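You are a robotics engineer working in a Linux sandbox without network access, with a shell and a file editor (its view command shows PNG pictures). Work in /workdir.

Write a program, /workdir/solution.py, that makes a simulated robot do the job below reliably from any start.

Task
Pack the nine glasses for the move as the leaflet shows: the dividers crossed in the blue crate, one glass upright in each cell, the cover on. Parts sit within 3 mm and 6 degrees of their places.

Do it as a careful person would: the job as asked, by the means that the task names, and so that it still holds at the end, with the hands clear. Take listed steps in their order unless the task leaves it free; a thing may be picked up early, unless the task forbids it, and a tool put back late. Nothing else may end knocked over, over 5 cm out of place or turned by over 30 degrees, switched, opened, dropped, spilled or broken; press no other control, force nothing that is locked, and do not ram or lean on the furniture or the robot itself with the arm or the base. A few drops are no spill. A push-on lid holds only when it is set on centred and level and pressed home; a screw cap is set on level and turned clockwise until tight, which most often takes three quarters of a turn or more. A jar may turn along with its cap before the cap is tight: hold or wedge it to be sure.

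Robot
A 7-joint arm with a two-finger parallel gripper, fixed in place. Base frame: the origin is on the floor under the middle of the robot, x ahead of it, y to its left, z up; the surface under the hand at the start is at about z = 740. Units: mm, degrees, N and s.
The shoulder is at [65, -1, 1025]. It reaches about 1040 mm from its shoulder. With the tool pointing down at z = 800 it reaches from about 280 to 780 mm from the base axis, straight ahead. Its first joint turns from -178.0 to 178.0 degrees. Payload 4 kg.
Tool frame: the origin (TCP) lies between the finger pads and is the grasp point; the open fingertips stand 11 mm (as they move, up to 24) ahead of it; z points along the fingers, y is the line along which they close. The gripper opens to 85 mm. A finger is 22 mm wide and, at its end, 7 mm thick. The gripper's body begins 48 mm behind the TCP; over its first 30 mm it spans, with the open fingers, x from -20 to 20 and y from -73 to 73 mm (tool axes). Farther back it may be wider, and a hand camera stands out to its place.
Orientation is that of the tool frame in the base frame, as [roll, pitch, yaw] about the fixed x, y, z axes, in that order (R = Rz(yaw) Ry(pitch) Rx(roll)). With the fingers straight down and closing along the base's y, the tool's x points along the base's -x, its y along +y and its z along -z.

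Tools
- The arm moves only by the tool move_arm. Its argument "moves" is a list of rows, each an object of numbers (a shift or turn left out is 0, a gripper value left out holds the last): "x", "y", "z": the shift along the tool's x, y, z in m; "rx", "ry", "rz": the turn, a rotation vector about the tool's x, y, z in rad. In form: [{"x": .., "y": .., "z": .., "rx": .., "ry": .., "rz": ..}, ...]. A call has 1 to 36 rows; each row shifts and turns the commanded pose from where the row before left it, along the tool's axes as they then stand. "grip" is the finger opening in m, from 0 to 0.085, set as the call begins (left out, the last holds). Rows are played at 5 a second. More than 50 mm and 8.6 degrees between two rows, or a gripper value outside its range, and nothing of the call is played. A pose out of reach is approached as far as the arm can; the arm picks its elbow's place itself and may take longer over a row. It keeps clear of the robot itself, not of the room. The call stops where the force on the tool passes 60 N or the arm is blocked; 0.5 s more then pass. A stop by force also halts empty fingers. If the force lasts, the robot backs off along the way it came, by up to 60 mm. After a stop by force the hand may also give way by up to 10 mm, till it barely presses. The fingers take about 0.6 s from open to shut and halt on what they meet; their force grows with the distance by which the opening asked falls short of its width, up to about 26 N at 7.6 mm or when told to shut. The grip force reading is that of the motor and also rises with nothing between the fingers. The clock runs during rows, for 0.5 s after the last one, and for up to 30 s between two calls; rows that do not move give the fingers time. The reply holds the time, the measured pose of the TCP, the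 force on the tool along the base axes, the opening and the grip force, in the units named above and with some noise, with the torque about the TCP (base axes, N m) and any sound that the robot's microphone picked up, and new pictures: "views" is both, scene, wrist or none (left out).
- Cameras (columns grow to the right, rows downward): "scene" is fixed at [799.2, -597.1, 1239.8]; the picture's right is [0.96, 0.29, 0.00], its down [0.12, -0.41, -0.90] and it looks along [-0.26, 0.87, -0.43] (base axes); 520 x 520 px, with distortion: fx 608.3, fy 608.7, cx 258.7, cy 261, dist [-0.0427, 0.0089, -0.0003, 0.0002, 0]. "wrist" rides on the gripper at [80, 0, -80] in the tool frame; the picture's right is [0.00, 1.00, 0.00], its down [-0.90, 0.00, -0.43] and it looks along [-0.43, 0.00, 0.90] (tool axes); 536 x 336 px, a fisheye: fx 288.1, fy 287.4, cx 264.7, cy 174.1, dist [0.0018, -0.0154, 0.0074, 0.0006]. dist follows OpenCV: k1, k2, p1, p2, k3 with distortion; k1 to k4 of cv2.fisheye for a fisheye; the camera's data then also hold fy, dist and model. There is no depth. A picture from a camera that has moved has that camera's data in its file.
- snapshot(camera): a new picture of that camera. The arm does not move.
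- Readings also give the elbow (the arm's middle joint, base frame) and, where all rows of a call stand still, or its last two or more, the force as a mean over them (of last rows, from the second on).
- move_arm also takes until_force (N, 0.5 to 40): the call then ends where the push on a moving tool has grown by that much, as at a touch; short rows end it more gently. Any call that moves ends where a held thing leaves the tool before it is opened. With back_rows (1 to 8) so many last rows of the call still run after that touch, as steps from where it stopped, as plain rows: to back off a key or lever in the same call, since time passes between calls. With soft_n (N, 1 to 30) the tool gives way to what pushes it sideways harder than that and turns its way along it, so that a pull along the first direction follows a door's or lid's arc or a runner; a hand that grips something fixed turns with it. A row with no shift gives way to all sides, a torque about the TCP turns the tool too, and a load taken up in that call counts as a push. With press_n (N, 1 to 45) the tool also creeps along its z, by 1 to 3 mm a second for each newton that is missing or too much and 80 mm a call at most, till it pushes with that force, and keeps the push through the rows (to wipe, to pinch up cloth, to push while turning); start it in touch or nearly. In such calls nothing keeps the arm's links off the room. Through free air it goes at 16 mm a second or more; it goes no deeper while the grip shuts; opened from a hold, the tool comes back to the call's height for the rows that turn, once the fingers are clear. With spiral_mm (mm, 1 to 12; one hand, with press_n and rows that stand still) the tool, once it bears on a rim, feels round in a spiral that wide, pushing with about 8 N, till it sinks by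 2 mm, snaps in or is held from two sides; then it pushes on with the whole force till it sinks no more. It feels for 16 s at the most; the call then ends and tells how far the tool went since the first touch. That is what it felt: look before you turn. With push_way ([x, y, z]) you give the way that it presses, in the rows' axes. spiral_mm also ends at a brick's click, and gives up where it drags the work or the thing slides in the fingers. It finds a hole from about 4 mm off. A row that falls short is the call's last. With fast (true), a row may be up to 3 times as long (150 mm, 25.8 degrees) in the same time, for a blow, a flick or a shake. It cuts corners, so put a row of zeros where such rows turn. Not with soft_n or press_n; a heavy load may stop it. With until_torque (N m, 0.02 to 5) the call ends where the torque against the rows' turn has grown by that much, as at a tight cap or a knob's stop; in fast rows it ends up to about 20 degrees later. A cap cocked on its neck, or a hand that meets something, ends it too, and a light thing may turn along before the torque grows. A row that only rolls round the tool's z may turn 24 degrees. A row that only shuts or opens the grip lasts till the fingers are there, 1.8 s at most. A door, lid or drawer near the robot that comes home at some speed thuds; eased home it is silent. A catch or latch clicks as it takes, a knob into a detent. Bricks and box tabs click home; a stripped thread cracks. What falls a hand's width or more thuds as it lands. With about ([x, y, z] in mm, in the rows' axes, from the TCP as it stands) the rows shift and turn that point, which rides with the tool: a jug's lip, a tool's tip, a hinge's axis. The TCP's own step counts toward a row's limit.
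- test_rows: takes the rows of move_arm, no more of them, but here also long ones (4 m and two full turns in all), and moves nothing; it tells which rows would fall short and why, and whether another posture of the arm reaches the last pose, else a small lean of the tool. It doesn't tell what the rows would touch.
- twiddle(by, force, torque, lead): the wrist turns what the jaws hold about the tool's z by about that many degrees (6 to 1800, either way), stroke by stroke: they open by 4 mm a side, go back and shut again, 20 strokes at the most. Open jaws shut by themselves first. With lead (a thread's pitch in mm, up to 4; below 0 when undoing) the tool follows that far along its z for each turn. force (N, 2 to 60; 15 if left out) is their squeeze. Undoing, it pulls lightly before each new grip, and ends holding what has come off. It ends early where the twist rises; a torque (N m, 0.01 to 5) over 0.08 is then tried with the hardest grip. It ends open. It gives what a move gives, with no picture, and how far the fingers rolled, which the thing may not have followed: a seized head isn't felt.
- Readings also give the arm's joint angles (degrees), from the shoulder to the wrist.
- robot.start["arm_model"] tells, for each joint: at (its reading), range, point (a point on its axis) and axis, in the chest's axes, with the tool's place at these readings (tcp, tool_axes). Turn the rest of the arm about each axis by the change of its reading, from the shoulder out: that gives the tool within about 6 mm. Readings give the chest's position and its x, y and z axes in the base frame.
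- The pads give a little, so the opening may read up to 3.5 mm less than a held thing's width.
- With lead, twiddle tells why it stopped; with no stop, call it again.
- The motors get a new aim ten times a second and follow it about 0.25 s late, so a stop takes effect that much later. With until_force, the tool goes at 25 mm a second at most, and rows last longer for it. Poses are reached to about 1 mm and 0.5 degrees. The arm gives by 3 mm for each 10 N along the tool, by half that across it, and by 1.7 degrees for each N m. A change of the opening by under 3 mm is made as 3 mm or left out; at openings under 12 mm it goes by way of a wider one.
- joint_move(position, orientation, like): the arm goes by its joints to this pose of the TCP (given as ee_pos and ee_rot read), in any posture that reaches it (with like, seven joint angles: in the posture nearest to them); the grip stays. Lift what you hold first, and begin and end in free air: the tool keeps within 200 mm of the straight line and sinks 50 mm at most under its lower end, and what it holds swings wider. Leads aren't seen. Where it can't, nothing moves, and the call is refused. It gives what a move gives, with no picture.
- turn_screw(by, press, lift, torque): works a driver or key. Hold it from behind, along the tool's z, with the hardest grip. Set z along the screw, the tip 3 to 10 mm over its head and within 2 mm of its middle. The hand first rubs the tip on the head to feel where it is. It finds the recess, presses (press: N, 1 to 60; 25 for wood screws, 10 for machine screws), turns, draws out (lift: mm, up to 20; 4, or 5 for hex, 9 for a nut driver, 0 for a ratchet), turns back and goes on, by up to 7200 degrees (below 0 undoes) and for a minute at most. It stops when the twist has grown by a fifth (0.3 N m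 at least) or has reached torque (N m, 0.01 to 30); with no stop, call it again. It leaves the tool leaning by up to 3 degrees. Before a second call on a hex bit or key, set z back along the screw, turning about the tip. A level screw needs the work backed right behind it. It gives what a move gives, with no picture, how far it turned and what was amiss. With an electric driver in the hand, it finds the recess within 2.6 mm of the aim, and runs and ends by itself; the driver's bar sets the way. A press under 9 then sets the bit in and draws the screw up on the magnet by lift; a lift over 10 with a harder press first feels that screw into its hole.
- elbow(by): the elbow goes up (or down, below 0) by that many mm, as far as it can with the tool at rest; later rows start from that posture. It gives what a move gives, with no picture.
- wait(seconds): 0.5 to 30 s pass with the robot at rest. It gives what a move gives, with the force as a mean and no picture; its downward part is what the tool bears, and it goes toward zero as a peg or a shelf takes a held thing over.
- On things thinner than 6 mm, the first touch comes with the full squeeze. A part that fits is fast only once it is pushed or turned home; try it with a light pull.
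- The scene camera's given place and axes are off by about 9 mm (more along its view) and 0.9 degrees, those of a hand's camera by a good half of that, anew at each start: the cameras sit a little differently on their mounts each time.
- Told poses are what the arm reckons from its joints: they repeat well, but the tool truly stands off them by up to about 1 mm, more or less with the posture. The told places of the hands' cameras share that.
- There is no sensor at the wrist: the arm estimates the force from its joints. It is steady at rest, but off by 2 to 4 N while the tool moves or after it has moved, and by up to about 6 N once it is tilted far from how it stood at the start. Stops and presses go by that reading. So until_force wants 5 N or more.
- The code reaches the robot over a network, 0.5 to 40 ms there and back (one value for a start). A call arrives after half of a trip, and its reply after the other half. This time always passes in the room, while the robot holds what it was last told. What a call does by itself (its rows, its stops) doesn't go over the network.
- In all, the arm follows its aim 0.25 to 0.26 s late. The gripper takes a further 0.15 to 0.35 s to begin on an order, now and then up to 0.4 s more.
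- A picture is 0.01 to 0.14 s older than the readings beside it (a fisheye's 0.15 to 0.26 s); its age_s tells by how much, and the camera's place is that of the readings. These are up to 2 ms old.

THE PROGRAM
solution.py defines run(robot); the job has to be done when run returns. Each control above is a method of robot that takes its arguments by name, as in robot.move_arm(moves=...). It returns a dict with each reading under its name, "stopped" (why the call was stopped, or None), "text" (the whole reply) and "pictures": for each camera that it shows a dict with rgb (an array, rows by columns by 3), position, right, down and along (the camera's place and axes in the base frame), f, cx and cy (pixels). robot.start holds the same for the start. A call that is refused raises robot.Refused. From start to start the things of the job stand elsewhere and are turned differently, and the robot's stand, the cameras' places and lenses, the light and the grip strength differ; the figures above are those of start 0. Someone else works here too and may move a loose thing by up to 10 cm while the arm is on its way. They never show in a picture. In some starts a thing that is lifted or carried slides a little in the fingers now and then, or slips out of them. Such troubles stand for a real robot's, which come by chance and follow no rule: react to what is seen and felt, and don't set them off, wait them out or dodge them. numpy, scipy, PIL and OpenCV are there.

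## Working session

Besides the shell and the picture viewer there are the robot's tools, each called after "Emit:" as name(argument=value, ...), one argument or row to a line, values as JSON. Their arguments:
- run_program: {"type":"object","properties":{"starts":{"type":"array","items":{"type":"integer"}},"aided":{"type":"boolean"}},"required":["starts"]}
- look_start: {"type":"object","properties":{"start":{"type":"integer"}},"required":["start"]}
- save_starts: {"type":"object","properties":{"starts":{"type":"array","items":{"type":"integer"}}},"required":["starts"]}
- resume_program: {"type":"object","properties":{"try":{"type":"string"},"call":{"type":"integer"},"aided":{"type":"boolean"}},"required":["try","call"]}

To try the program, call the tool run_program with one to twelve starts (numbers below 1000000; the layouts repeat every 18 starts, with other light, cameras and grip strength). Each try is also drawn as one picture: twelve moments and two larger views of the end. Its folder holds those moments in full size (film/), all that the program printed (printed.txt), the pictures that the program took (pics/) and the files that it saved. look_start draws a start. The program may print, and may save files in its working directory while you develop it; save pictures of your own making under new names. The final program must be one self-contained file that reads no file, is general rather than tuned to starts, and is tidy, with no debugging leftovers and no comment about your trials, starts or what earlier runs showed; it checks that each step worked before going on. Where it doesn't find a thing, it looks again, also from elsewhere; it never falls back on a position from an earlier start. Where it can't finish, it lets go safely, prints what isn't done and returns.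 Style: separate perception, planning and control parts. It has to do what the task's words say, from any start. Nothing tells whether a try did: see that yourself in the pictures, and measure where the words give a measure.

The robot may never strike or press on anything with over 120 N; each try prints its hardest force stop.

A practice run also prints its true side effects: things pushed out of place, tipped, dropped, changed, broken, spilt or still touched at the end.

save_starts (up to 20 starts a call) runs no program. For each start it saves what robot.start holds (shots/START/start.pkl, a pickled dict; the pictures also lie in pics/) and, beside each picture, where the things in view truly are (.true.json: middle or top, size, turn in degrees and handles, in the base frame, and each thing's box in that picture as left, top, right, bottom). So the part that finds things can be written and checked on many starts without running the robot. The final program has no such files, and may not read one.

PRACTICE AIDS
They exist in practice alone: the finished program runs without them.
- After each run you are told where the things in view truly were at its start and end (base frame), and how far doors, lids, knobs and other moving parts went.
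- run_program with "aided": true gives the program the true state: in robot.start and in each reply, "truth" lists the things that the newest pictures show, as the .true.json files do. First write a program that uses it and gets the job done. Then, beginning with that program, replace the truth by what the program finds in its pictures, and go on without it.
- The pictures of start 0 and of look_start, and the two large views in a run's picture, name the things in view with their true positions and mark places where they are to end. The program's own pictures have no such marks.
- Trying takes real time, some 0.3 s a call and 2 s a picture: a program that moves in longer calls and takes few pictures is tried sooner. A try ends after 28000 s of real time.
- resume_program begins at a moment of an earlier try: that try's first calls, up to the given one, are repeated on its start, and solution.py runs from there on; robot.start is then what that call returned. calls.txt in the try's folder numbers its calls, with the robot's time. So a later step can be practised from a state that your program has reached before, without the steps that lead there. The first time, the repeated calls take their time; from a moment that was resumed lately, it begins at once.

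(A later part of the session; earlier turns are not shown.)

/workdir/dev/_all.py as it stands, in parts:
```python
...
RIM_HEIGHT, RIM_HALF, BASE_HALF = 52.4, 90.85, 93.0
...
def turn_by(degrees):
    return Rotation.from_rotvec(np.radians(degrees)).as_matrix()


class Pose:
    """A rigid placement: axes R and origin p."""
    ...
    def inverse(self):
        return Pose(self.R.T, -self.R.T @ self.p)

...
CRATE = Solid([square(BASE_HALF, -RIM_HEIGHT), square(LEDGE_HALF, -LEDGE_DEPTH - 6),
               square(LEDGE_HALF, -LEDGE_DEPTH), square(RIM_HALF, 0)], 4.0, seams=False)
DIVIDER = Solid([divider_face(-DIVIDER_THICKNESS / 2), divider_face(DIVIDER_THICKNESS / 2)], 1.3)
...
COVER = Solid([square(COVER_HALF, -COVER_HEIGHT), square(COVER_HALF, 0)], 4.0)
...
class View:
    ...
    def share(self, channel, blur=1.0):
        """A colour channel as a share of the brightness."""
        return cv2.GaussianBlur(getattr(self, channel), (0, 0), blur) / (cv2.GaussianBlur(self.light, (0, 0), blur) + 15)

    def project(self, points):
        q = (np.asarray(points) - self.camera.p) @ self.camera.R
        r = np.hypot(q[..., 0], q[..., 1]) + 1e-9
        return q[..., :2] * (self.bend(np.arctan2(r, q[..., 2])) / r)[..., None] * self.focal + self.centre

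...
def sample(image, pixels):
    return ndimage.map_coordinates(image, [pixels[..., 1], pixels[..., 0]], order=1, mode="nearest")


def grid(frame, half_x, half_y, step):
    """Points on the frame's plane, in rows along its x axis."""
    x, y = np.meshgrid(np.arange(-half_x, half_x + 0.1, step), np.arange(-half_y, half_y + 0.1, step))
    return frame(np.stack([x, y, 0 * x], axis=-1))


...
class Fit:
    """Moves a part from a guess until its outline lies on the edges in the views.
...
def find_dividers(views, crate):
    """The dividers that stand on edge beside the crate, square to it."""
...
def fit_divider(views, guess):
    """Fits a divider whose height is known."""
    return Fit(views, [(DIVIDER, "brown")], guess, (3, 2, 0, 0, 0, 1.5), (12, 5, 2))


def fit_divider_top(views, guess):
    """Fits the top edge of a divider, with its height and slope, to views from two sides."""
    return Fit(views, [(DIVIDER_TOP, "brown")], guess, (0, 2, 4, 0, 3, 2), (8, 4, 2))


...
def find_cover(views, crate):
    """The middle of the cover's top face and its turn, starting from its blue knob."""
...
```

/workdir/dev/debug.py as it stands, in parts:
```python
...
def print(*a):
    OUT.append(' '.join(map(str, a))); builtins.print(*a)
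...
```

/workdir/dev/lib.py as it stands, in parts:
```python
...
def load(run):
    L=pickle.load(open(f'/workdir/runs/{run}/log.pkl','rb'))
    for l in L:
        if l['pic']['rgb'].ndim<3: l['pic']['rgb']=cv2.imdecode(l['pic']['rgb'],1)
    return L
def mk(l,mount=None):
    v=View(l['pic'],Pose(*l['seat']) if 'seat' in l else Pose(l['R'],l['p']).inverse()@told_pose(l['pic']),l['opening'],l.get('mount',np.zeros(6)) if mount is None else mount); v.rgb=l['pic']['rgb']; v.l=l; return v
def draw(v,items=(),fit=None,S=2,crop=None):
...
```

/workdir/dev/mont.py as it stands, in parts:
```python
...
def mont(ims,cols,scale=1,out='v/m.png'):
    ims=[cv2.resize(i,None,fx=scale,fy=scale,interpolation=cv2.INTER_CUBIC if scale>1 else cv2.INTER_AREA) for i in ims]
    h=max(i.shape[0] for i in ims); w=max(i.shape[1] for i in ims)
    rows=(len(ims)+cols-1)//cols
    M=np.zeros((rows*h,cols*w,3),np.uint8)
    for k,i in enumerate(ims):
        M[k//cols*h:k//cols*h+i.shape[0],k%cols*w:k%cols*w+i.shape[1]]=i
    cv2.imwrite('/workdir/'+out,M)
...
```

```bash
cd /workdir/dev; cat parts/job.py
```

```text
# --------------------------------------------------------------------------------------
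# Control: the job
# --------------------------------------------------------------------------------------

class GiveUp(Exception):
    """A step failed again and again."""


def need(condition, trouble):
    if not condition:
        raise Setback(trouble)


def fitted(fit, least, trouble):
    need(fit.match > least, trouble)
    return fit.pose


class Job:
    """Packs the crate step by step, and keeps what is known of the things on the bench."""

    def __init__(self, robot):
        self.planner = Planner(robot.start)
        self.arm = Arm(robot, self.planner)
        self.crate = self.cover = self.origin = None
        self.dividers, self.glasses, self.packed = [], [], {}
        self.attempt = 0
        self.steps = [("finding the crate", self.locate_crate)]
        self.steps += [(f"divider {k + 1}", partial(self.set_divider, *seat)) for k, seat in enumerate(DIVIDER_SEATS)]
        self.steps += [(f"glass {k + 1}", partial(self.pack_glass, k)) for k in range(len(GLASS_SEATS))]
        self.steps += [("checking the cells", self.check_cells), ("the cover", self.put_cover)]

    def work(self):
        while self.steps:
            name, step = self.steps[0]
            for self.attempt in range(10):
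                try:
                    step()
                    break
                except Setback as setback:
                    print(f"{name}: {setback}")
                    self.let_go()
            else:
                raise GiveUp(name)
            self.steps.pop(0)

    @property
    def rim(self):
        return TABLE_GUESS + BOARD_THICKNESS + RIM_HEIGHT if self.crate is None else self.crate.p[2]

    @property
    def board(self):
        return self.rim - RIM_HEIGHT

    @property
    def all_glasses(self):
        return self.glasses + list(self.packed.values())

    def obstacles(self, but=None):
        """Points on the things that the hand has to keep off."""
        things = [(CRATE, self.crate)] + [(GLASS, glass) for glass in self.all_glasses if glass is not but]
        if self.cover is not None:
            things += [(COVER, self.cover), (KNOB, self.cover)]
        return np.concatenate([pose(solid.points[::3 if solid is GLASS else 1]) for solid, pose in things])

    # Looking round

    def go(self, goal, opening):
        """Takes the empty hand to a pose, over everything on the bench."""
        self.arm.travel(goal, self.rim + CLEAR_HEIGHT + 35, opening)
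        return self.arm.view()

    def look(self, target, distance, heading, tilt=25):
        """A view of a point; each new attempt at a step takes it from a little elsewhere."""
        aside = 10 * min(self.attempt, 3) * direction(140 * self.attempt)
        return self.go(self.planner.viewpoint(target + aside, distance, heading, tilt, self.arm.seat), END_OPENING)

    def look_down(self, spots, distance=300):
        return [self.look(self.crate([x, y, 0]), distance, self.crate.yaw + 90) for x, y in spots]

    def search_crate(self):
        """Looks for the crate where the fixed camera shows blue, and else all over the bench."""
        spots = [spot_crate(self.arm.view("scene"), self.rim)]
        spots += [(self.planner.shoulder + 520 * direction(angle)) * [1, 1, 0] + self.rim * UP for angle in (0, 45, 90, -45)]
        for spot in spots:
            for _ in range(2):
                if spot is not None:
                    view = self.look(spot, 330, self.planner.bearing(spot))
                    crate = find_crate(view, self.rim)
                    if crate is not None:
                        return crate, view
                    spot = spot_crate(view, self.rim)
        raise Setback("the crate is not in sight")

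    def locate_crate(self):
        """Finds the crate and the side of its rack, calibrates the hand's camera and surveys the bench."""
        crate, overview = self.search_crate()
        bearing = self.planner.bearing(crate.p)
        views = [overview] + [self.look(crate.p + aside * direction(bearing + 90), distance, bearing + turn, tilt)
                              for turn, distance, tilt, aside in CALIBRATION_VIEWS]
        right = bearing - 90 + wrap(crate.yaw - bearing, 90)
        for turn in (0, 180, 90, -90):
            self.crate = level(crate.p, right + turn)
            rack = self.look_down(RACK_SPOTS)
            self.arm.mount, self.crate, matches = calibrate(views + rack, self.crate)
            need(np.median(matches) > 0.7, "the views of the crate do not agree")
            self.note_dividers(rack + [overview])
            if len(self.dividers) >= 4:
                self.note_bench(rack + [overview] + self.look_down(BENCH_SPOTS))
                return
        raise Setback("the dividers are not in sight")

    def note_dividers(self, views):
        self.dividers = [(divider, slots_up(views, divider)) for divider in find_dividers(views, self.crate)]

    def note_bench(self, views):
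        self.glasses = find_glasses(views, self.crate)
        self.cover = find_cover(views, self.crate)

    def check_crate(self):
        """A view of the crate from above, in which it is found anew."""
        view, = self.look_down([(0, -20)], 260)
        crate = refit_crate([view], self.crate) or find_crate(view, self.rim) or self.search_crate()[0]
        self.crate = level(crate.p, self.crate.yaw + wrap(crate.yaw - self.crate.yaw, 90)).at_height(self.rim)
        return view

    # Taking and putting down

    def surround(self, grasp, opening, rise):
        """Goes round a part with the open fingers."""
        self.origin = grasp, opening, rise
        self.arm.settle(grasp.backed(min(np.linalg.norm(grasp.p - self.arm.pose.p), 50)), 0.6)
        need(not self.arm.touch(grasp), "the fingers met something on their way to the part")

    def carry(self, goal):
        self.arm.travel(goal, self.arm.pose.p[2] + self.origin[2])

    def align(self, seat, held, hover, measure, in_crate=True):
        """Steers the held part over its seat; gives the tool pose at which it will sit there."""
        for _ in range(3):
            view = self.arm.view()
            if in_crate:
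                crate = refit_crate([view], self.crate)
                need(crate is not None, "the crate is not where it was")
                self.crate = crate
            part = fitted(measure([view], view.tool @ held), 0.3, "the part does not sit in the fingers as it did")
            held = view.tool.inverse() @ part
            goal = self.crate @ seat @ part.inverse() @ self.arm.pose
            error = self.arm.pose.inverse() @ goal.raised(hover)
            self.arm.settle(goal.raised(hover))
            if np.linalg.norm(error.p) < 3 and error.angle < 2:
                break
        return goal

    def lower(self, goal, slide):
        """Lowers the held part until it rests, and lets go; it may have slid down in the fingers by up to slide."""
        self.arm.touch(goal.raised(-6))
        if self.arm.pose.p[2] - goal.p[2] > 3:
            self.arm.move(self.arm.pose.raised(4))
            self.arm.touch(goal.raised(-6))
        need(self.arm.pose.p[2] - goal.p[2] < slide, "the part does not go all the way down")
        self.arm.open(self.origin[1])

    def let_go(self):
        """Puts back what the hand holds, or else sets it down where it is, and draws the hand back."""
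        arm = self.arm
        if arm.width is not None:
            grasp, _, rise = self.origin
            with suppress(Setback):
                arm.travel(grasp.raised(min(rise, 60)), grasp.p[2] + rise)
        if arm.width is not None:
            with suppress(Setback):
                arm.touch(arm.pose.at_height(self.origin[0].p[2] - 4))
        with suppress(Setback):
            if self.origin is not None and arm.opening < self.origin[1] - 3:
                arm.open(self.origin[1])
            if arm.pose.p[2] < self.rim + CLEAR_HEIGHT + 30:
                arm.move(arm.pose.backed(50), step=20.0)

    # The dividers

    def divider_in(self, seat):
        """The divider in or near a place, seen from straight above and from the side, and whether it sits there."""
        place = self.crate @ seat
        heading = self.planner.outwards(place.p, place.yaw, 180)
        fit = fit_divider_top([self.look(place([0, aside, 0]), 220, heading, 10) for aside in (0, 80)], place)
        if fit.match < 0.45:
            return None, False
        error = place.inverse() @ fit.pose
        return level(fit.pose.p, fit.pose.yaw), np.linalg.norm(error.p) < 3 and error.angle < 3

    def next_divider(self, up):
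        if self.attempt:
            self.note_dividers(self.look_down(RACK_SPOTS + [(190, 0)]))
        choices = [divider for divider, slots in self.dividers if slots == up]
        need(choices, "no such divider is in sight")
        divider = min(choices, key=lambda pose: np.linalg.norm(pose.p - self.crate.p))
        self.dividers = [item for item in self.dividers if item[0] is not divider]
        return divider

    def set_divider(self, seat, up):
        divider = None
        if self.attempt:
            self.check_crate()
            divider, seated = self.divider_in(seat)
            if seated:
                return
        divider = divider or self.next_divider(up)
        grasp = self.planner.divider_grasp(divider, self.obstacles(), self.crate)
        need(grasp is not None, "there is no room to take the divider")

        view = self.go(grasp.backed(90), DIVIDER_OPENING)
        seen = fitted(fit_divider([view], divider), 0.6, "the divider has moved")
        need(slots_up([view], seen) == up, "the divider's slots point the wrong way")
        self.surround(seen @ divider.inverse() @ grasp, DIVIDER_OPENING, DIVIDER_RISE)
        self.arm.shut(DIVIDER_THICKNESS)
        held = self.arm.pose.inverse() @ seen

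        seat = self.planner.turned_seat(self.crate, seat, held, (0, 180), DIVIDER_RISE)
        need(seat is not None, "the divider's place is out of reach")
        self.carry((self.crate @ seat @ held.inverse()).raised(DIVIDER_HOVER))
        self.lower(self.align(seat, held, DIVIDER_HOVER, fit_divider), 14)
        self.arm.move(self.arm.pose.backed(50), step=20.0, rest=0)
        need(self.divider_in(seat)[1], "the divider does not sit in its place")

    # The glasses

    def replace_glass(self, old, *new):
        self.glasses = [glass for glass in self.glasses if glass is not old] + list(new)

    def close_in(self, glass, grasp, opening, back):
        """Goes to just before a grasp and finds the glass there; gives None if it lies the other way round."""
        view = self.go(grasp.backed(back), opening)
        fit = fit_glass([view], glass, self.board, 6, (12, 5, 2), trust=0.12)
        seen = fitted(fit, 0.55 if stands(glass) else 0.4, "the glass has moved")
        self.replace_glass(glass, seen)
        need(not stray_glass(view, self.all_glasses, seen.p), "another glass has come near")
        return seen if seen.R[:, 2] @ glass.R[:, 2] > 0 else None

    def recount(self):
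        """Looks anew which cells hold a glass, and where the other glasses are."""
        view = self.check_crate()
        fits = {cell: fit_rim([view], self.crate @ seat) for cell, seat in enumerate(GLASS_SEATS)}
        self.packed = {cell: fit.pose for cell, fit in fits.items() if fit.match > 0.55}
        self.note_bench([view] + self.look_down(BENCH_SPOTS))

    def pack_glass(self, cell):
        if self.attempt:
            self.recount()
        if cell in self.packed:
            self.centre_glass(self.check_crate(), cell)
        else:
            self.fill_cell(cell)

    def fill_cell(self, cell):
        for _ in range(6):
            if self.advance_glass(cell):
                return
        raise Setback("the glass does not come to stand")

    def advance_glass(self, cell):
        """Packs a standing glass, or else brings a lying one a step on; tells whether the cell is filled."""
        for glass in sorted(self.glasses, key=lambda pose: (not stands(pose), np.linalg.norm(pose.p - self.crate.p))):
            around = self.obstacles(but=glass), self.crate
            if stands(glass):
                if grasp := self.planner.glass_grasp(glass, GLASS_SEATS[cell], *around):
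                    self.insert_glass(glass, grasp, cell)
                    return True
            elif plan := self.planner.standing_up(glass, *around):
                return self.stand_up(glass, *plan)
            elif plan := self.planner.bringing_over(glass, *around):
                return self.bring_over(glass, *plan)
        raise Setback("no glass that can be taken is in sight")

    def take_glass(self, glass, grasp, opening, width, rise):
        """Goes round a glass on the bench, makes sure that it is still there and shuts the fingers."""
        self.surround(grasp, opening, rise)
        seen = fitted(fit_resting_glass([self.arm.view()], glass), 0.25, "the glass is not between the fingers")
        need(np.linalg.norm(seen.p - glass.p) < 6, "the glass has moved")
        self.arm.shut(width)

    def hold_glass(self, guess):
        """Where a glass that still rests on the bench sits in the fingers that have shut on it."""
        view = self.arm.view()
        seen = fitted(fit_resting_glass([view], guess), 0.25, "the glass is not between the fingers")
        return view.tool.inverse() @ seen

    def insert_glass(self, glass, grasp, cell):
        seen = self.close_in(glass, grasp, GLASS_OPENING, 50)
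        rise = lift(seen, GLASS_HEIGHT / 2, self.crate)
        self.take_glass(seen, grasp.shifted(seen.p - glass.p), GLASS_OPENING, 2 * GLASS_RADIUS, rise)
        held = self.hold_glass(level(seen.p, grasp.heading))
        self.replace_glass(seen)

        seat = self.planner.turned_seat(self.crate, GLASS_SEATS[cell], held, DIAGONALS, GLASS_HOVER)
        need(seat is not None, "the cell is out of reach")
        self.carry((self.crate @ seat @ held.inverse()).raised(GLASS_HOVER))
        self.lower(self.align(seat, held, GLASS_HOVER, fit_held_glass), 15)
        self.arm.move(self.arm.pose.backed(75), rest=3)
        self.centre_glass(self.arm.view(), cell)

    def note_cell(self, views, cell):
        """Finds the glass in a cell; gives the shift that would take it to the middle."""
        place = self.crate @ GLASS_SEATS[cell]
        self.packed[cell] = fitted(fit_rim(views, place), 0.5, "no glass stands in the cell")
        return place.p - self.packed[cell].p

    def centre_glass(self, view, cell):
        """Checks a glass in its cell, and sets it nearer to the middle if it is off."""
        for tolerance in (1.5, 1.5, 2.0, np.inf):
            self.crate = refit_crate([view], self.crate) or self.crate
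            shift = self.note_cell([view], cell)
            if np.linalg.norm(shift) < tolerance:
                return
            view = self.shift_glass(cell, shift)

    def shift_glass(self, cell, shift):
        """Lifts a glass off the floor of its cell and sets it down again; gives a view of it there."""
        glass = self.packed[cell]
        grasp = self.planner.glass_grasp(glass, GLASS_SEATS[cell], self.obstacles(but=glass), self.crate)
        need(grasp is not None, "there is no room to take the glass again")
        self.go(grasp.backed(50), GLASS_OPENING)
        self.surround(grasp, GLASS_OPENING, 10)
        self.arm.shut(2 * GLASS_RADIUS)
        self.arm.move(grasp.raised(5), step=10.0)
        self.arm.settle(grasp.shifted(shift).raised(5))
        self.lower(grasp.shifted(shift), 15)
        self.arm.move(self.arm.pose.backed(75), rest=3)
        return self.arm.view()

    def bring_over(self, glass, grasp, opening, place):
        """Lays a lying glass on the free stage beside the crate, with its mouth towards the crate."""
        seen = self.close_in(glass, grasp, opening, 70)
        if seen is not None:
            width = GLASS_HEIGHT if opening == END_OPENING else GLASS_RADIUS + GLASS_FOOT
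            self.take_glass(seen, seen @ glass.inverse() @ grasp, opening, width, lift(seen, GLASS_RADIUS, self.crate))
            goal = place @ glass.inverse() @ grasp
            self.carry(goal.raised(20))
            self.lower(goal, 15)
            self.arm.move(self.arm.pose.backed(50), step=20.0)
            self.replace_glass(seen, place)

    def stand_up(self, glass, grasp, upright):
        """Takes a lying glass aslant, turns it by a quarter turn and stands it where it lay."""
        seen = self.close_in(glass, grasp, GLASS_OPENING, 60)
        if seen is not None:
            self.take_glass(seen, seen @ glass.inverse() @ grasp, GLASS_OPENING, GLASS_RADIUS + GLASS_FOOT, 45)
            held = self.hold_glass(seen)
            self.carry((upright @ held.inverse()).raised(15))
            self.lower(self.align(self.crate.inverse() @ upright, held, 15, fit_held_glass, in_crate=False), 15)
            self.arm.move(self.arm.pose.backed(60), step=20.0)
            self.replace_glass(seen, upright)

    def check_cells(self):
        """Looks at the filled crate from both sides; packs a cell that is empty and centres a glass that is off."""
        if self.attempt:
            self.recount()
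        for cell in range(len(GLASS_SEATS)):
            if cell not in self.packed:
                self.fill_cell(cell)
        views = [self.look(self.crate.p, 230, self.planner.bearing(self.crate.p) + turn) for turn in (-90, 90)]
        self.crate = refit_crate(views, self.crate) or self.crate
        shifts = [self.note_cell(views, cell) for cell in range(len(GLASS_SEATS))]
        for cell, shift in enumerate(shifts):
            if np.linalg.norm(shift) > 2.2:
                self.centre_glass(self.shift_glass(cell, shift), cell)

    # The cover

    def cover_offset(self):
        """Looks across the crate from two corners; tells how the cover sits off its place, or None if it is not there."""
        heading = self.planner.outwards(self.crate.p, self.crate.yaw + 45, 90)
        views = [self.look(self.crate.p, 300, heading + turn, -10) for turn in (-90, 90)]
        self.crate = refit_crate(views, self.crate, 0.15) or self.crate
        fit = fit_cover(views, self.crate @ COVER_PLACE, (3, 3, 3, 2, 2, 3), (10, 5, 2))
        if fit.match < 0.5:
            return None
        self.cover = fit.pose
        return (self.crate @ COVER_PLACE).inverse() @ fit.pose

    def search_cover(self):
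        near = (300, -60) if self.cover is None else self.crate.inverse()(self.cover.p)[:2]
        self.cover = (find_cover(self.look_down([np.add(near, shift) for shift in ((-70, 0), (70, 0))]), self.crate)
                      or find_cover(self.look_down(BENCH_SPOTS + RACK_SPOTS), self.crate))
        need(self.cover is not None, "the cover is not in sight")

    def take_cover(self):
        """Takes the cover by its knob; gives how it sits in the hand."""
        grasp = self.planner.cover_grasp(self.cover, self.crate)
        need(grasp is not None, "the cover is out of reach")
        view = self.go(grasp.backed(45), KNOB_OPENING)
        seen = fitted(fit_cover([view], self.cover, (6, 6, 2, 1, 1, 5), (12, 5, 2)), 0.5, "the cover has moved")
        rise = lift(seen, COVER_HEIGHT, self.crate)
        self.surround(seen @ self.cover.inverse() @ grasp, KNOB_OPENING, rise)
        self.arm.shut(2 * KNOB_RADIUS)
        return self.arm.pose.inverse() @ seen

    def put_cover(self):
        offset = self.cover_offset() if self.attempt else None
        if offset is None or offset.p[2] > 6:
            if self.attempt or self.cover is None:
                self.search_cover()
            held = self.take_cover()
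            seat = self.planner.turned_seat(self.crate, COVER_PLACE, held, (0, 90, 180, 270), COVER_HOVER)
            need(seat is not None, "the cover's place is out of reach")
            self.carry((self.crate @ seat @ held.inverse()).raised(COVER_HOVER))
            self.lower(self.align(seat, held, COVER_HOVER, fit_held_cover, in_crate=False), 10)
            self.arm.move(self.arm.pose.backed(60), step=20.0)
            offset = self.cover_offset()
        for tolerance in (1.5, 1.8, 2.2):
            need(offset is not None and offset.p[2] < 3, "the cover does not sit on the crate")
            if np.linalg.norm(offset.p[:2]) < tolerance and offset.angle < 3:
                return
            self.shift_cover(self.crate @ COVER_PLACE @ self.cover.inverse())
            offset = self.cover_offset()
        need(offset is not None and np.linalg.norm(offset.p) < 3, "the cover does not sit on the crate")

    def shift_cover(self, change):
        """Lifts the cover off its ledge and sets it down again, moved by a small change."""
        self.take_cover()
        grasp = self.origin[0]
        self.arm.move(grasp.raised(6), step=10.0)
        self.arm.settle((change @ grasp).raised(6))
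        self.lower(change @ grasp, 10)
        self.arm.move(self.arm.pose.backed(60), step=20.0)


def run(robot):
    job = Job(robot)
    try:
        job.work()
        print("The crate is packed.")
    except (GiveUp, robot.Refused):
        with suppress(robot.Refused):
            job.let_go()
        print("Not done:", ", ".join(name for name, _ in job.steps))
```

```bash
cd /workdir/dev; cat debug.py inj2.py lib.py build.py ed.py score.py; ls ../runs
```

```text
# ---- development wrapper (never part of the final program) ----
import pickle, sys, traceback, builtins
np.set_printoptions(precision=1, suppress=True, linewidth=200)
OUT, LOG, STATE = [], [], {}
def print(*a):
    OUT.append(' '.join(map(str, a))); builtins.print(*a)
def note(*a):
    OUT.append('    ' + ' '.join(map(str, a)))
def stack():
    f, names = sys._getframe(2), []
    while f:
        if isinstance(f.f_locals.get('self'), Job) and f.f_code.co_name[0] != '<': names.append(f.f_code.co_name)
        f = f.f_back
    return '/'.join(names[::-1][1:])
class Spy:
    def __init__(self, robot): self.r, self.start, self.Refused, self.seen = robot, robot.start, robot.Refused, {}
    def __getattr__(self, name):
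        def call(**k):
            rep = getattr(self.r, name)(**k); arm = STATE['job'].arm; STATE['n'] = STATE.get('n', 0) + 1
            STATE['truth'] = rep.get('truth', [])
            if name == 'snapshot':
                pic = dict(rep['pictures'][k['camera']]); job = STATE['job']
                pic['rgb'] = cv2.imencode('.png', pic['rgb'])[1]
                LOG.append(dict(tag=stack(), pic=pic, truth=rep.get('truth'), R=arm.pose.R, p=arm.pose.p, opening=arm.opening, seat=(arm.seat.R, arm.seat.p), mount=arm.mount,
                                crate=None if job.crate is None else (job.crate.R, job.crate.p), call=STATE['n']))
                q = STATE.get('q', [0] * 7); m = job.planner.wrist_angles(arm.pose); LOG[-1]['q'] = q
                note(f"#{len(LOG) - 1} call {STATE['n']} {stack()}", f'JOINTS {q} model {m[::-1]}' if np.abs(np.abs(q[4:]) - m[::-1]).max() > 25 or abs(q[6]) > 155 or q[5] < 12 else '')
            else:
                if rep['stopped'] or 'until_force' in k or rep.get('sound') or 'sound' in rep['text']:
                    note(f"call {STATE['n']} t={rep['time_s']} {stack()} p={rep['ee_pos']} F={rep['wrist_force']} op={rep['opening']} stop={str(rep['stopped'])[:60]} {rep.get('sound', '')}")
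                elif 'short' in rep['text'] or 'reach' in rep['text']: note(f"call {STATE['n']} {stack()} SHORT", rep['text'].replace('\n', ' ')[200:700])
                STATE['q'] = rep['joint angles']; STATE['t0'] = STATE.get('t', 0)
                if rep['time_s'] - STATE['t0'] > 1.5 + 0.25 * len(k.get('moves', [])) + (9 if 'until_force' in k else 0): note(f"call {STATE['n']} SLOW {rep['time_s'] - STATE['t0']:.1f} rows {len(k.get('moves', []))}")
                STATE['j7'] = max(STATE.get('j7', 0), abs(rep['joint angles'][6])) if STATE['n'] > 3 else 0; STATE['t'] = rep['time_s']
            return rep
        return call
_fitted = fitted
def fitted(fit, least, trouble):
    near = min(STATE['truth'], key=lambda t: np.linalg.norm(t['centre'] - fit.pose.p), default=None)
    e = STATE['job'].crate.inverse() @ fit.pose
    note(f"  fit {fit.match:.2f} [{trouble[:22]}] in crate {e.p} up {np.degrees(e.R[2, :2])}", '' if near is None else f"- truth {fit.pose.p - near['centre']} tilt {near['tilt']}")
    return _fitted(fit, least, trouble)
_top = fit_divider_top
def fit_divider_top(views, guess):
    f = _top(views, guess); e = guess.inverse() @ f.pose; note(f'  top {f.match:.2f} {e.p} {e.angle:.1f}'); return f
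_run = run
def run(robot):
    init = Job.__init__
    def spy_init(self, r): STATE['job'] = self; init(self, r)
    Job.__init__ = spy_init
    nb = Job.note_bench
    def spy_bench(self, views):
        nb(self, views); c = self.crate.inverse()
        note('crate', self.crate.p, round(self.crate.yaw, 2), 'mount', self.arm.mount, 'cover', None if self.cover is None else c(self.cover.p), 'dividers', [(int(c(d.p)[0]), u) for d, u in self.dividers])
        note('glasses', len(self.glasses), [(*c(g.p)[:2].round().astype(int).tolist(), 'up' if stands(g) else int(angle_of(g.R[:, 2]))) for g in self.glasses])
    Job.note_bench = spy_bench
    try: _run(Spy(robot))
    except Exception: print(traceback.format_exc())
    finally:
        print('time', STATE.get('t'), 'j7', STATE.get('j7'), 'pics', len(LOG))
        pickle.dump(LOG, open('log.pkl', 'wb')); open('out.txt', 'w').write('\n'.join(OUT))
_off = Job.cover_offset
def spy_offset(self):
    o = _off(self); T = {t['name']: np.array(t['centre']) for t in STATE['truth']}
    tr = turn_z(-self.crate.yaw) @ (T['crate cover'] - T['glass crate']) if 'crate cover' in T and 'glass crate' in T else None
    note('  COVER', None if o is None else (o.p, round(o.angle, 1)), 'truth', tr); return o
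Job.cover_offset = spy_offset
_cell = Job.note_cell
def spy_cell(self, views, cell):
    s = _cell(self, views, cell); T = [np.array(t['centre']) for t in STATE['truth'] if t['name'] == 'glass crate']
    G = [np.array(t['centre']) for t in STATE['truth'] if 'juice' in t['name']]
    if T and G:
        w = level(T[0], self.crate.yaw)(GLASS_SEATS[cell].p); e = (min(G, key=lambda g: np.linalg.norm((g - w)[:2])) - w)[:2]
        note(f'  CELL {cell} views {len(views)} seen {-s[:2]} {np.linalg.norm(s):.1f} true {e} {np.linalg.norm(e):.1f}')
    return s
Job.note_cell = spy_cell
_carry = Job.carry
class Done(GiveUp): pass
def drop_carry(self, goal):
    arm = self.arm; rng = STATE.setdefault('rng', np.random.default_rng(int(abs(arm.mount[0]) * 1e6)))
    k = STATE.setdefault('k', rng.integers(1, 5))
    if self.steps[0][0] == f'divider {k}' and 'dropped' not in STATE:
        STATE['dropped'] = 1
        h, d, r = rng.uniform(25, 70), rng.choice([-1, 1]) * rng.uniform(3, 8), rng.uniform(-5, 5)
        arm.move(arm.pose.raised(h), step=25.0); arm.move(arm.pose.nudged([0, d, 0, r, 0, 0])); arm.open(30)
        print('DROP', k, round(h), round(d), round(r))
        self.let_go()
        vs = self.look_down([(70, -45), (190, -45), (310, -45)], 260) + [self.look(self.crate([190, 0, -30]), 260, self.crate.yaw + t, -5) for t in (0, 180)]
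        print([(self.crate.inverse()(t['centre']).round().tolist(), t['yaw'], t['tilt']) for t in STATE['truth'] if 'divider' in t['name']])
        raise GiveUp()
    _carry(self, goal)
Job.carry = drop_carry
import sys,pickle,glob,os
sys.path.insert(0,'/workdir/dev')
from mont import mont
ORDER=[p for p in 'head consts geom shapes camera crate dividers glasses cover plan control job'.split() if os.path.exists(f'/workdir/dev/parts/{p}.py')]
SRC='\n\n'.join(open(f'/workdir/dev/parts/{p}.py').read().strip('\n')+'\n' for p in ORDER)
exec(compile(SRC,'/workdir/dev/_all.py','exec')); open('/workdir/dev/_all.py','w').write(SRC)
np.set_printoptions(precision=2,suppress=True,linewidth=170)
def load(run):
    L=pickle.load(open(f'/workdir/runs/{run}/log.pkl','rb'))
    for l in L:
        if l['pic']['rgb'].ndim<3: l['pic']['rgb']=cv2.imdecode(l['pic']['rgb'],1)
    return L
def mk(l,mount=None):
    v=View(l['pic'],Pose(*l['seat']) if 'seat' in l else Pose(l['R'],l['p']).inverse()@told_pose(l['pic']),l['opening'],l.get('mount',np.zeros(6)) if mount is None else mount); v.rgb=l['pic']['rgb']; v.l=l; return v
def draw(v,items=(),fit=None,S=2,crop=None):
    im=cv2.resize(np.ascontiguousarray(v.rgb[...,::-1]),None,fx=S,fy=S,interpolation=cv2.INTER_CUBIC)
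    P=lambda q:(int(round((q[0]+.5)*S-.5)),int(round((q[1]+.5)*S-.5)))
    for solid,pose in items:
        pts=pose(solid.outline(pose.inverse()(v.camera.p))[0])
        for q,h in zip(v.project(pts),v.hidden(pts)):
            if np.abs(q).max()<2000: cv2.circle(im,P(q),1 if S>1 else 0,(255,0,255) if h else (0,255,255),-1)
    if fit is not None:
        for e in fit:
            if e.view is v:
                for q in e.pixels: cv2.circle(im,P(q),1 if S>1 else 0,(0,0,255),-1)
    if crop: im=im[crop[1]*S:crop[3]*S,crop[0]*S:crop[2]*S]
    return im
RUNS=['005_start2','006_start3','006_start8','006_start11','006_start12']
import sys
ORDER='head consts geom shapes camera crate dividers glasses cover plan control job'.split()
parts=[open(f'/workdir/dev/parts/{p}.py').read().strip('\n')+'\n' for p in ORDER]
src=parts[0]+'\n'+'\n\n'.join(parts[1:])
if 'final' not in sys.argv:
    src+=open('/workdir/dev/debug.py').read()
    for extra in sys.argv[1:]: src+='\n'+open(extra).read()
open('/workdir/solution.py','w').write(src); compile(src,'solution.py','exec'); print(len(src.splitlines()),'lines')
class Ed:
    def __init__(s,p): s.p='/workdir/dev/'+(p if p.endswith('.py') else f'parts/{p}.py'); s.s=open(s.p).read()
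    def rep(s,a,b):
        assert s.s.count(a)==1,(a,s.s.count(a)); s.s=s.s.replace(a,b); open(s.p,'w').write(s.s); return s
    def between(s,a,b,new):
        i=s.s.index(a); j=len(s.s) if b is None else s.s.index(b,i); s.s=s.s[:i]+new+s.s[j:]; open(s.p,'w').write(s.s); return s
from lib import *
for f in sorted(glob.glob(f'/workdir/runs/{sys.argv[1]}_*/log.pkl')):
    r=f.split('/')[-2]; L=pickle.load(open(f,'rb'))
    def last(name,n):
        for l in L[::-1]:
            T=[t for t in l['truth'] or [] if name in t['name']]
            if len(T)>=n: return T
        return []
    K=last('glass crate',1)[0]; D=last('divider',4); G=last('juice',9); V=last('cover',1)
    C=level(K['centre'],K['yaw']); C=level(K['centre'],-45+wrap(K['yaw']+45,90)); inv=C.inverse()
    off=lambda ts,seats:[min(np.linalg.norm((inv(t['centre'])-s.p)[:2]) for s in seats) for t in ts]
    print(r,'div',np.round(off(D,[s for s,_ in DIVIDER_SEATS]),1),{t['centre'][2] for t in D},'glass',np.round(sorted(off(G,GLASS_SEATS))[-3:],1),{(t['centre'][2],t['tilt']) for t in G},
          'cover',np.round(off(V,[COVER_PLACE]),1),[(t['centre'][2],wrap(t['yaw']-K['yaw'],90),t['tilt']) for t in V],
          'shifts',sum('shift_glass' in l['tag'] and 'go' in l['tag'] for l in L),sum('shift_cover' in l['tag'] for l in L))
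002_start1
003_start2
004_start2
005_start2
006_start11
006_start12
006_start3
006_start8
007_start0
007_start1
007_start2
007_start4
008_start1
008_start12
008_start14
008_start2
008_start4
008_start7
009_start10
009_start3
009_start5
009_start6
009_start8
009_start9
010_start11
010_start13
010_start15
010_start16
010_start17
010_start18
010_start20
010_start26
011_start21
011_start23
011_start28
011_start31
012_start36
012_start37
012_start38
012_start39
012_start40
012_start41
012_start42
012_start43
012_start44
012_start45
```

```bash
cd /workdir/dev; python build.py final; cp -r parts parts_012; cat mont.py; python - <<'E'
from lib import *
ims=[]
for k in (36,41,44,45):
    L=load(f'012_start{k}')
    for l in L[-5:] if k!=45 else L[-5:]:
        v=mk(l); ims.append(draw(v,S=1))
    c=Pose(*L[-1]['crate'])
    print(k,[(c.inverse()(t['centre']).round().tolist(), t['yaw'], t['tilt']) for t in L[-1]['truth'] if 'divider' in t['name']])
print(L[-1]['truth'][:3])
cv2.imwrite('/workdir/v/m.png', np.vstack([np.hstack(ims[i*5+1:i*5+4]) for i in range(4)]))
E
```

```text
1357 lines
import cv2,sys,numpy as np
def mont(ims,cols,scale=1,out='v/m.png'):
    ims=[cv2.resize(i,None,fx=scale,fy=scale,interpolation=cv2.INTER_CUBIC if scale>1 else cv2.INTER_AREA) for i in ims]
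    h=max(i.shape[0] for i in ims); w=max(i.shape[1] for i in ims)
    rows=(len(ims)+cols-1)//cols
    M=np.zeros((rows*h,cols*w,3),np.uint8)
    for k,i in enumerate(ims):
        M[k//cols*h:k//cols*h+i.shape[0],k%cols*w:k%cols*w+i.shape[1]]=i
    cv2.imwrite('/workdir/'+out,M)
if __name__=='__main__':
    mont([cv2.imread(f) for f in sys.argv[3:]],int(sys.argv[1]),float(sys.argv[2]))
36 [([139.0, -0.0, -10.0], 45.0, 0), ([175.0, -1.0, -26.0], 45.0, 0), ([206.0, -1.0, -26.0], 45.0, 180), ([237.0, -1.0, -26.0], 45.0, 180)]
41 [([1.0, 30.0, -21.0], -45.0, 0), ([1.0, -29.0, -21.0], -45.0, 0), ([30.0, 1.0, -21.0], 45.0, 180), ([216.0, -0.0, -33.0], 45.0, 90)]
44 [([162.0, 1.0, -15.0], 45.0, 37), ([176.0, 0.0, -27.0], 45.0, 3), ([205.0, 0.0, -27.0], 45.0, 180), ([236.0, 0.0, -27.0], 45.0, 180)]
45 [([141.0, 1.0, -19.0], 46.0, 7), ([173.0, -0.0, -28.0], 45.0, 0), ([204.0, -1.0, -28.0], 45.0, 180), ([235.0, -1.0, -28.0], 45.0, 180)]
[{'name': 'card divider', 'centre': [646.0, 70.0, 786.0], 'size': [174.0, 4.0, 50.0], 'yaw': 46.0, 'tilt': 7, 'foot_top_z': [752.0, 821.0]}, {'name': 'card divider', 'centre': [668.0, 47.0, 777.0], 'size': [174.0, 4.0, 50.0], 'yaw': 45.0, 'tilt': 0, 'foot_top_z': [752.0, 802.0]}, {'name': 'card divider', 'centre': [689.0, 25.0, 777.0], 'size': [174.0, 4.0, 50.0], 'yaw': 45.0, 'tilt': 180, 'foot_top_z': [752.0, 802.0]}]
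```

View /workdir/v/m.png

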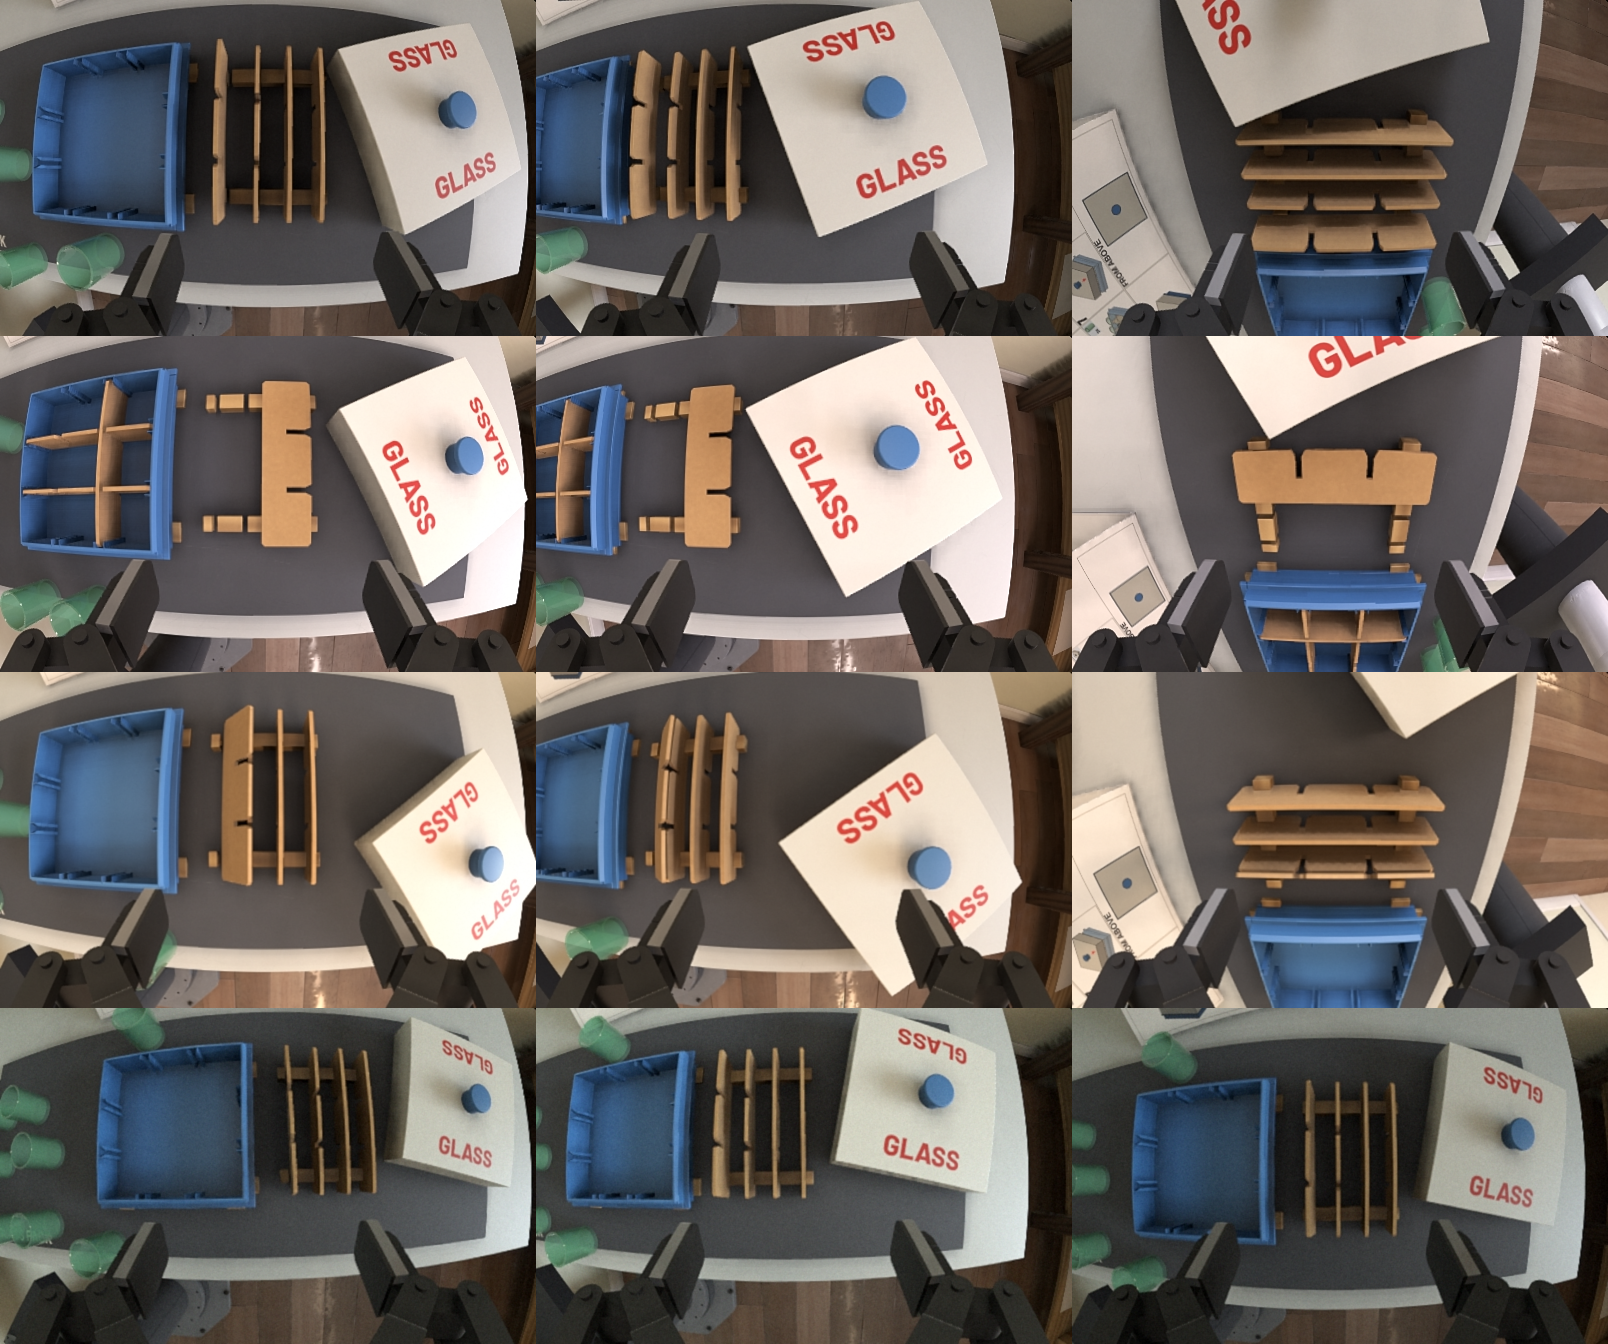

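```bash
cd /workdir/dev; python -c "import scipy; print(scipy.__version__)"; cat > t_fallen.py <<'E'
from lib import *
import time
from scipy.optimize import differential_evolution
def covered(view, things):
    mask = np.zeros(view.size[::-1], np.uint8)
    for points in things:
        outline = np.clip(view.project(points), -2000, 2000)
        cv2.fillConvexPoly(mask, cv2.convexHull(outline.astype(np.int32)), 1)
    return mask > 0
def find_fallen(views, crate, standing, others):
    face = grid(Pose(turn_by([90, 0, 0]), np.zeros(3)), 84, 23, 11.5).reshape(-1, 3)
    face = np.array([(x,0,z) for x in np.linspace(-84,84,9) for z in np.linspace(-23,23,4)])
    worth = []
    for view in views:
        brown = np.clip(view.share("brown") / 0.2 - 0.75, 0, 1)
        known = covered(view, [d(DIVIDER.points*[1.02,1.6,1.04]) for d in standing])
        image = np.where(covered(view, others), 0, brown * np.where(known, 2.4, 3) - 2)
        worth.append(cv2.GaussianBlur(image.astype(np.float32), (0, 0), 1.0))
    def poses(values):
        R = crate.R @ Rotation.from_euler("ZYX", values[3:].T, degrees=True).as_matrix()
        return R, crate(values[:3].T)
    def cost(values):
        R, p = poses(values)
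        points = face @ R.transpose(0, 2, 1) + p[:, None]
        return -np.mean([sample(image, view.project(points)) for view, image in zip(views, worth)], axis=(0, 2))
    bounds = [(60, 340), (-100, 100), (2 - RIM_HEIGHT, 10), (55, 125), (-20, 20), (-100, 100)]
    r = differential_evolution(cost, bounds, popsize=60, maxiter=120, tol=0, seed=0, polish=False, vectorized=True, updating="deferred", strategy='rand1bin', recombination=0.9, mutation=(0.3,0.7))
    R,p = poses(r.x[:,None]); return Pose(R[0],p[0]), r
def ang(pose): return Rotation.from_matrix(pose.R).as_euler('ZYX',degrees=True)
ims=[]
for run in [f'012_start{k}' for k in range(36,46)]:
    L=load(run); V=[mk(l) for l in (L[-5:] if '45' not in run else L[-3:])]; c=Pose(*L[-1]['crate']); ci=c.inverse()
    T=[t for t in L[-1]['truth'] if 'divider' in t['name'] and ci(t['centre'])[0]>95]
    print(run,[(ci(t['centre']).round(1).tolist(), t['yaw'], t['tilt']) for t in T])
    st=[]
    for d in find_dividers(V[:3],c):
        f=fit_divider_top(V[:3],d); e=d.inverse()@f.pose; g=fit_divider(V,d)
        ok=f.match>.3 and np.linalg.norm(e.p)<3 and e.angle<2.5
        print('    stand',ci(d.p),round(f.match,2),e.p,round(e.angle,1),ok, round(g.match,2))
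        if ok: st.append(d)
    t0=time.time(); cov=find_cover(V,c)
    pose,r=find_fallen(V,c,st,[c(CRATE.points)]+([cov(COVER.points)] if cov else []))
    f=Fit(V,[(DIVIDER,'brown')],pose,(3,3,3,5,3,3),(6,3,2))
    print('  DE',r.x,round(r.fun,2),'fit',ci(f.pose.p),ang(ci@f.pose),round(f.match,2),round(time.time()-t0,1),'s')
    ims.append(draw(V[1],[(DIVIDER,f.pose)],f.edges,S=2,crop=(130,10,400,260)))
mont(ims,5,0.7)
E
python t_fallen.py
```

```text
1.16.1
012_start36 [([139.4, -0.4, -10.5], 45.0, 0), ([174.8, -0.5, -26.5], 45.0, 0), ([205.9, -0.7, -26.5], 45.0, 180), ([237.0, -0.8, -26.5], 45.0, 180)]
    stand [204.   -1.  -27.4] 0.61 [0.   0.01 0.62] 0.1 True 0.55
    stand [234.   -1.  -27.4] 0.63 [ 0.   -1.05  0.69] 0.1 True 0.59
    stand [173.   -1.  -27.4] 0.58 [ 0.   -0.24  0.45] 0.2 True 0.62
    stand [139.   -1.  -27.4] 0.31 [ 0.   -3.39  0.97] 0.4 False 0.22
  DE [138.2    0.17 -14.24  90.28   0.51   1.33] -0.88 fit [137.66   0.   -12.73] [90.26 -0.03 -0.02] 0.85 3.9 s
012_start37 [([239.9, -0.2, -11.2], 44.0, 180)]
  DE [240.49  -0.76 -13.08  89.57   0.31  -0.57] -0.92 fit [240.76  -0.58 -12.7 ] [89.55  0.03  0.11] 0.84 3.7 s
012_start38 [([199.0, -1.0, -10.3], 45.0, 180), ([236.5, -1.8, -26.3], 45.0, 180)]
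    stand [235.   -1.  -27.4] 0.62 [ 0.   -0.73 -0.07] 0.1 True 0.59
    stand [198.    2.  -27.4] 0.59 [ 0.   -0.17 15.62] 0.4 False 0.28
  DE [198.09   0.35 -13.53  89.69   0.02  -0.9 ] -0.91 fit [198.48   0.37 -13.  ] [89.81  0.01 -0.03] 0.8 4.1 s
012_start39 [([230.3, -0.4, -11.8], 45.0, 180)]
  DE [232.06  -1.19 -13.2   90.08  -0.    -0.66] -0.97 fit [232.03  -1.15 -12.78] [90.1  -0.05 -0.06] 0.82 4.0 s
012_start40 [([134.7, -0.5, -10.8], 45.0, 0), ([172.1, -1.2, -26.8], 45.0, 0), ([203.3, -1.1, -26.8], 45.0, 180), ([234.4, -1.1, -26.8], 45.0, 180)]
    stand [236.   -1.  -27.4] 0.58 [ 0.   -0.08  0.9 ] 0.0 True 0.61
    stand [205.   -0.  -27.4] 0.52 [ 0.   -0.21  0.66] 0.1 True 0.63
    stand [175.   -1.  -27.4] 0.47 [0.   0.5  0.55] 0.1 True 0.6
    stand [137.    1.  -27.4] 0.45 [ 0.    1.17 16.47] 0.4 False 0.19
  DE [136.41   0.16 -13.26  89.62   0.16   0.58] -0.85 fit [135.92   0.06 -13.21] [89.63 -0.11 -0.55] 0.81 3.7 s
012_start41 [([216.4, -0.3, -33.4], 45.0, 90)]
  DE [216.16   2.31 -50.39  95.16   9.46 -19.8 ] -1.0 fit [216.09  -2.97 -55.38] [ 94.31  10.55 -21.93] 0.12 3.8 s
012_start42 [([181.2, 1.0, -33.9], 45.0, 90), ([236.4, 1.0, -26.9], 45.0, 180)]
    stand [235.    0.  -27.4] 0.51 [ 0.   -0.78 -0.02] 0.0 True 0.68
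  DE [181.56   2.53 -50.39  85.56  10.14  23.19] -1.0 fit [183.14  -0.94 -43.42] [85.55  9.05 37.36] 0.2 3.8 s
012_start43 [([231.4, -0.1, -10.7], 45.0, 180)]
  DE [230.68   0.4  -12.8   90.06   0.37  -0.26] -0.98 fit [230.68   0.26 -12.86] [89.98  0.04  0.06] 0.81 3.7 s
012_start44 [([162.2, 1.1, -14.9], 45.0, 37), ([175.6, 0.3, -26.9], 45.0, 3), ([205.3, 0.3, -26.9], 45.0, 180), ([236.4, 0.2, -26.9], 45.0, 180)]
    stand [204.   -1.  -27.4] 0.54 [ 0.   -0.15  0.86] 0.0 True 0.65
    stand [235.   -1.  -27.4] 0.57 [ 0.   -0.17  0.94] 0.2 True 0.67
  DE [166.5    0.5  -46.49  90.34   1.49  20.27] -1.0 fit [168.62  -3.56 -54.6 ] [89.88  0.6  14.88] 0.23 3.4 s
012_start45 [([141.4, 0.6, -18.9], 46.0, 7), ([173.2, -0.2, -27.9], 45.0, 0), ([203.6, -0.9, -27.9], 45.0, 180), ([234.7, -0.9, -27.9], 45.0, 180)]
    stand [204.   -1.  -27.4] 0.7 [ 0.   -0.42  0.23] 0.2 True 0.53
    stand [235.   -1.  -27.4] 0.71 [-0.   -0.27  0.49] 0.1 True 0.69
    stand [173.   -1.  -27.4] 0.75 [ 0.   -0.43  0.14] 0.4 True 0.82
    stand [142.    1.  -27.4] 0.49 [0.   0.89 9.86] 6.0 False 0.53
  DE [140.53   1.33 -25.77  90.73   5.46   1.39] -0.99 fit [142.15   0.44 -19.51] [90.67  6.56 -2.54] 0.84 2.8 s
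```

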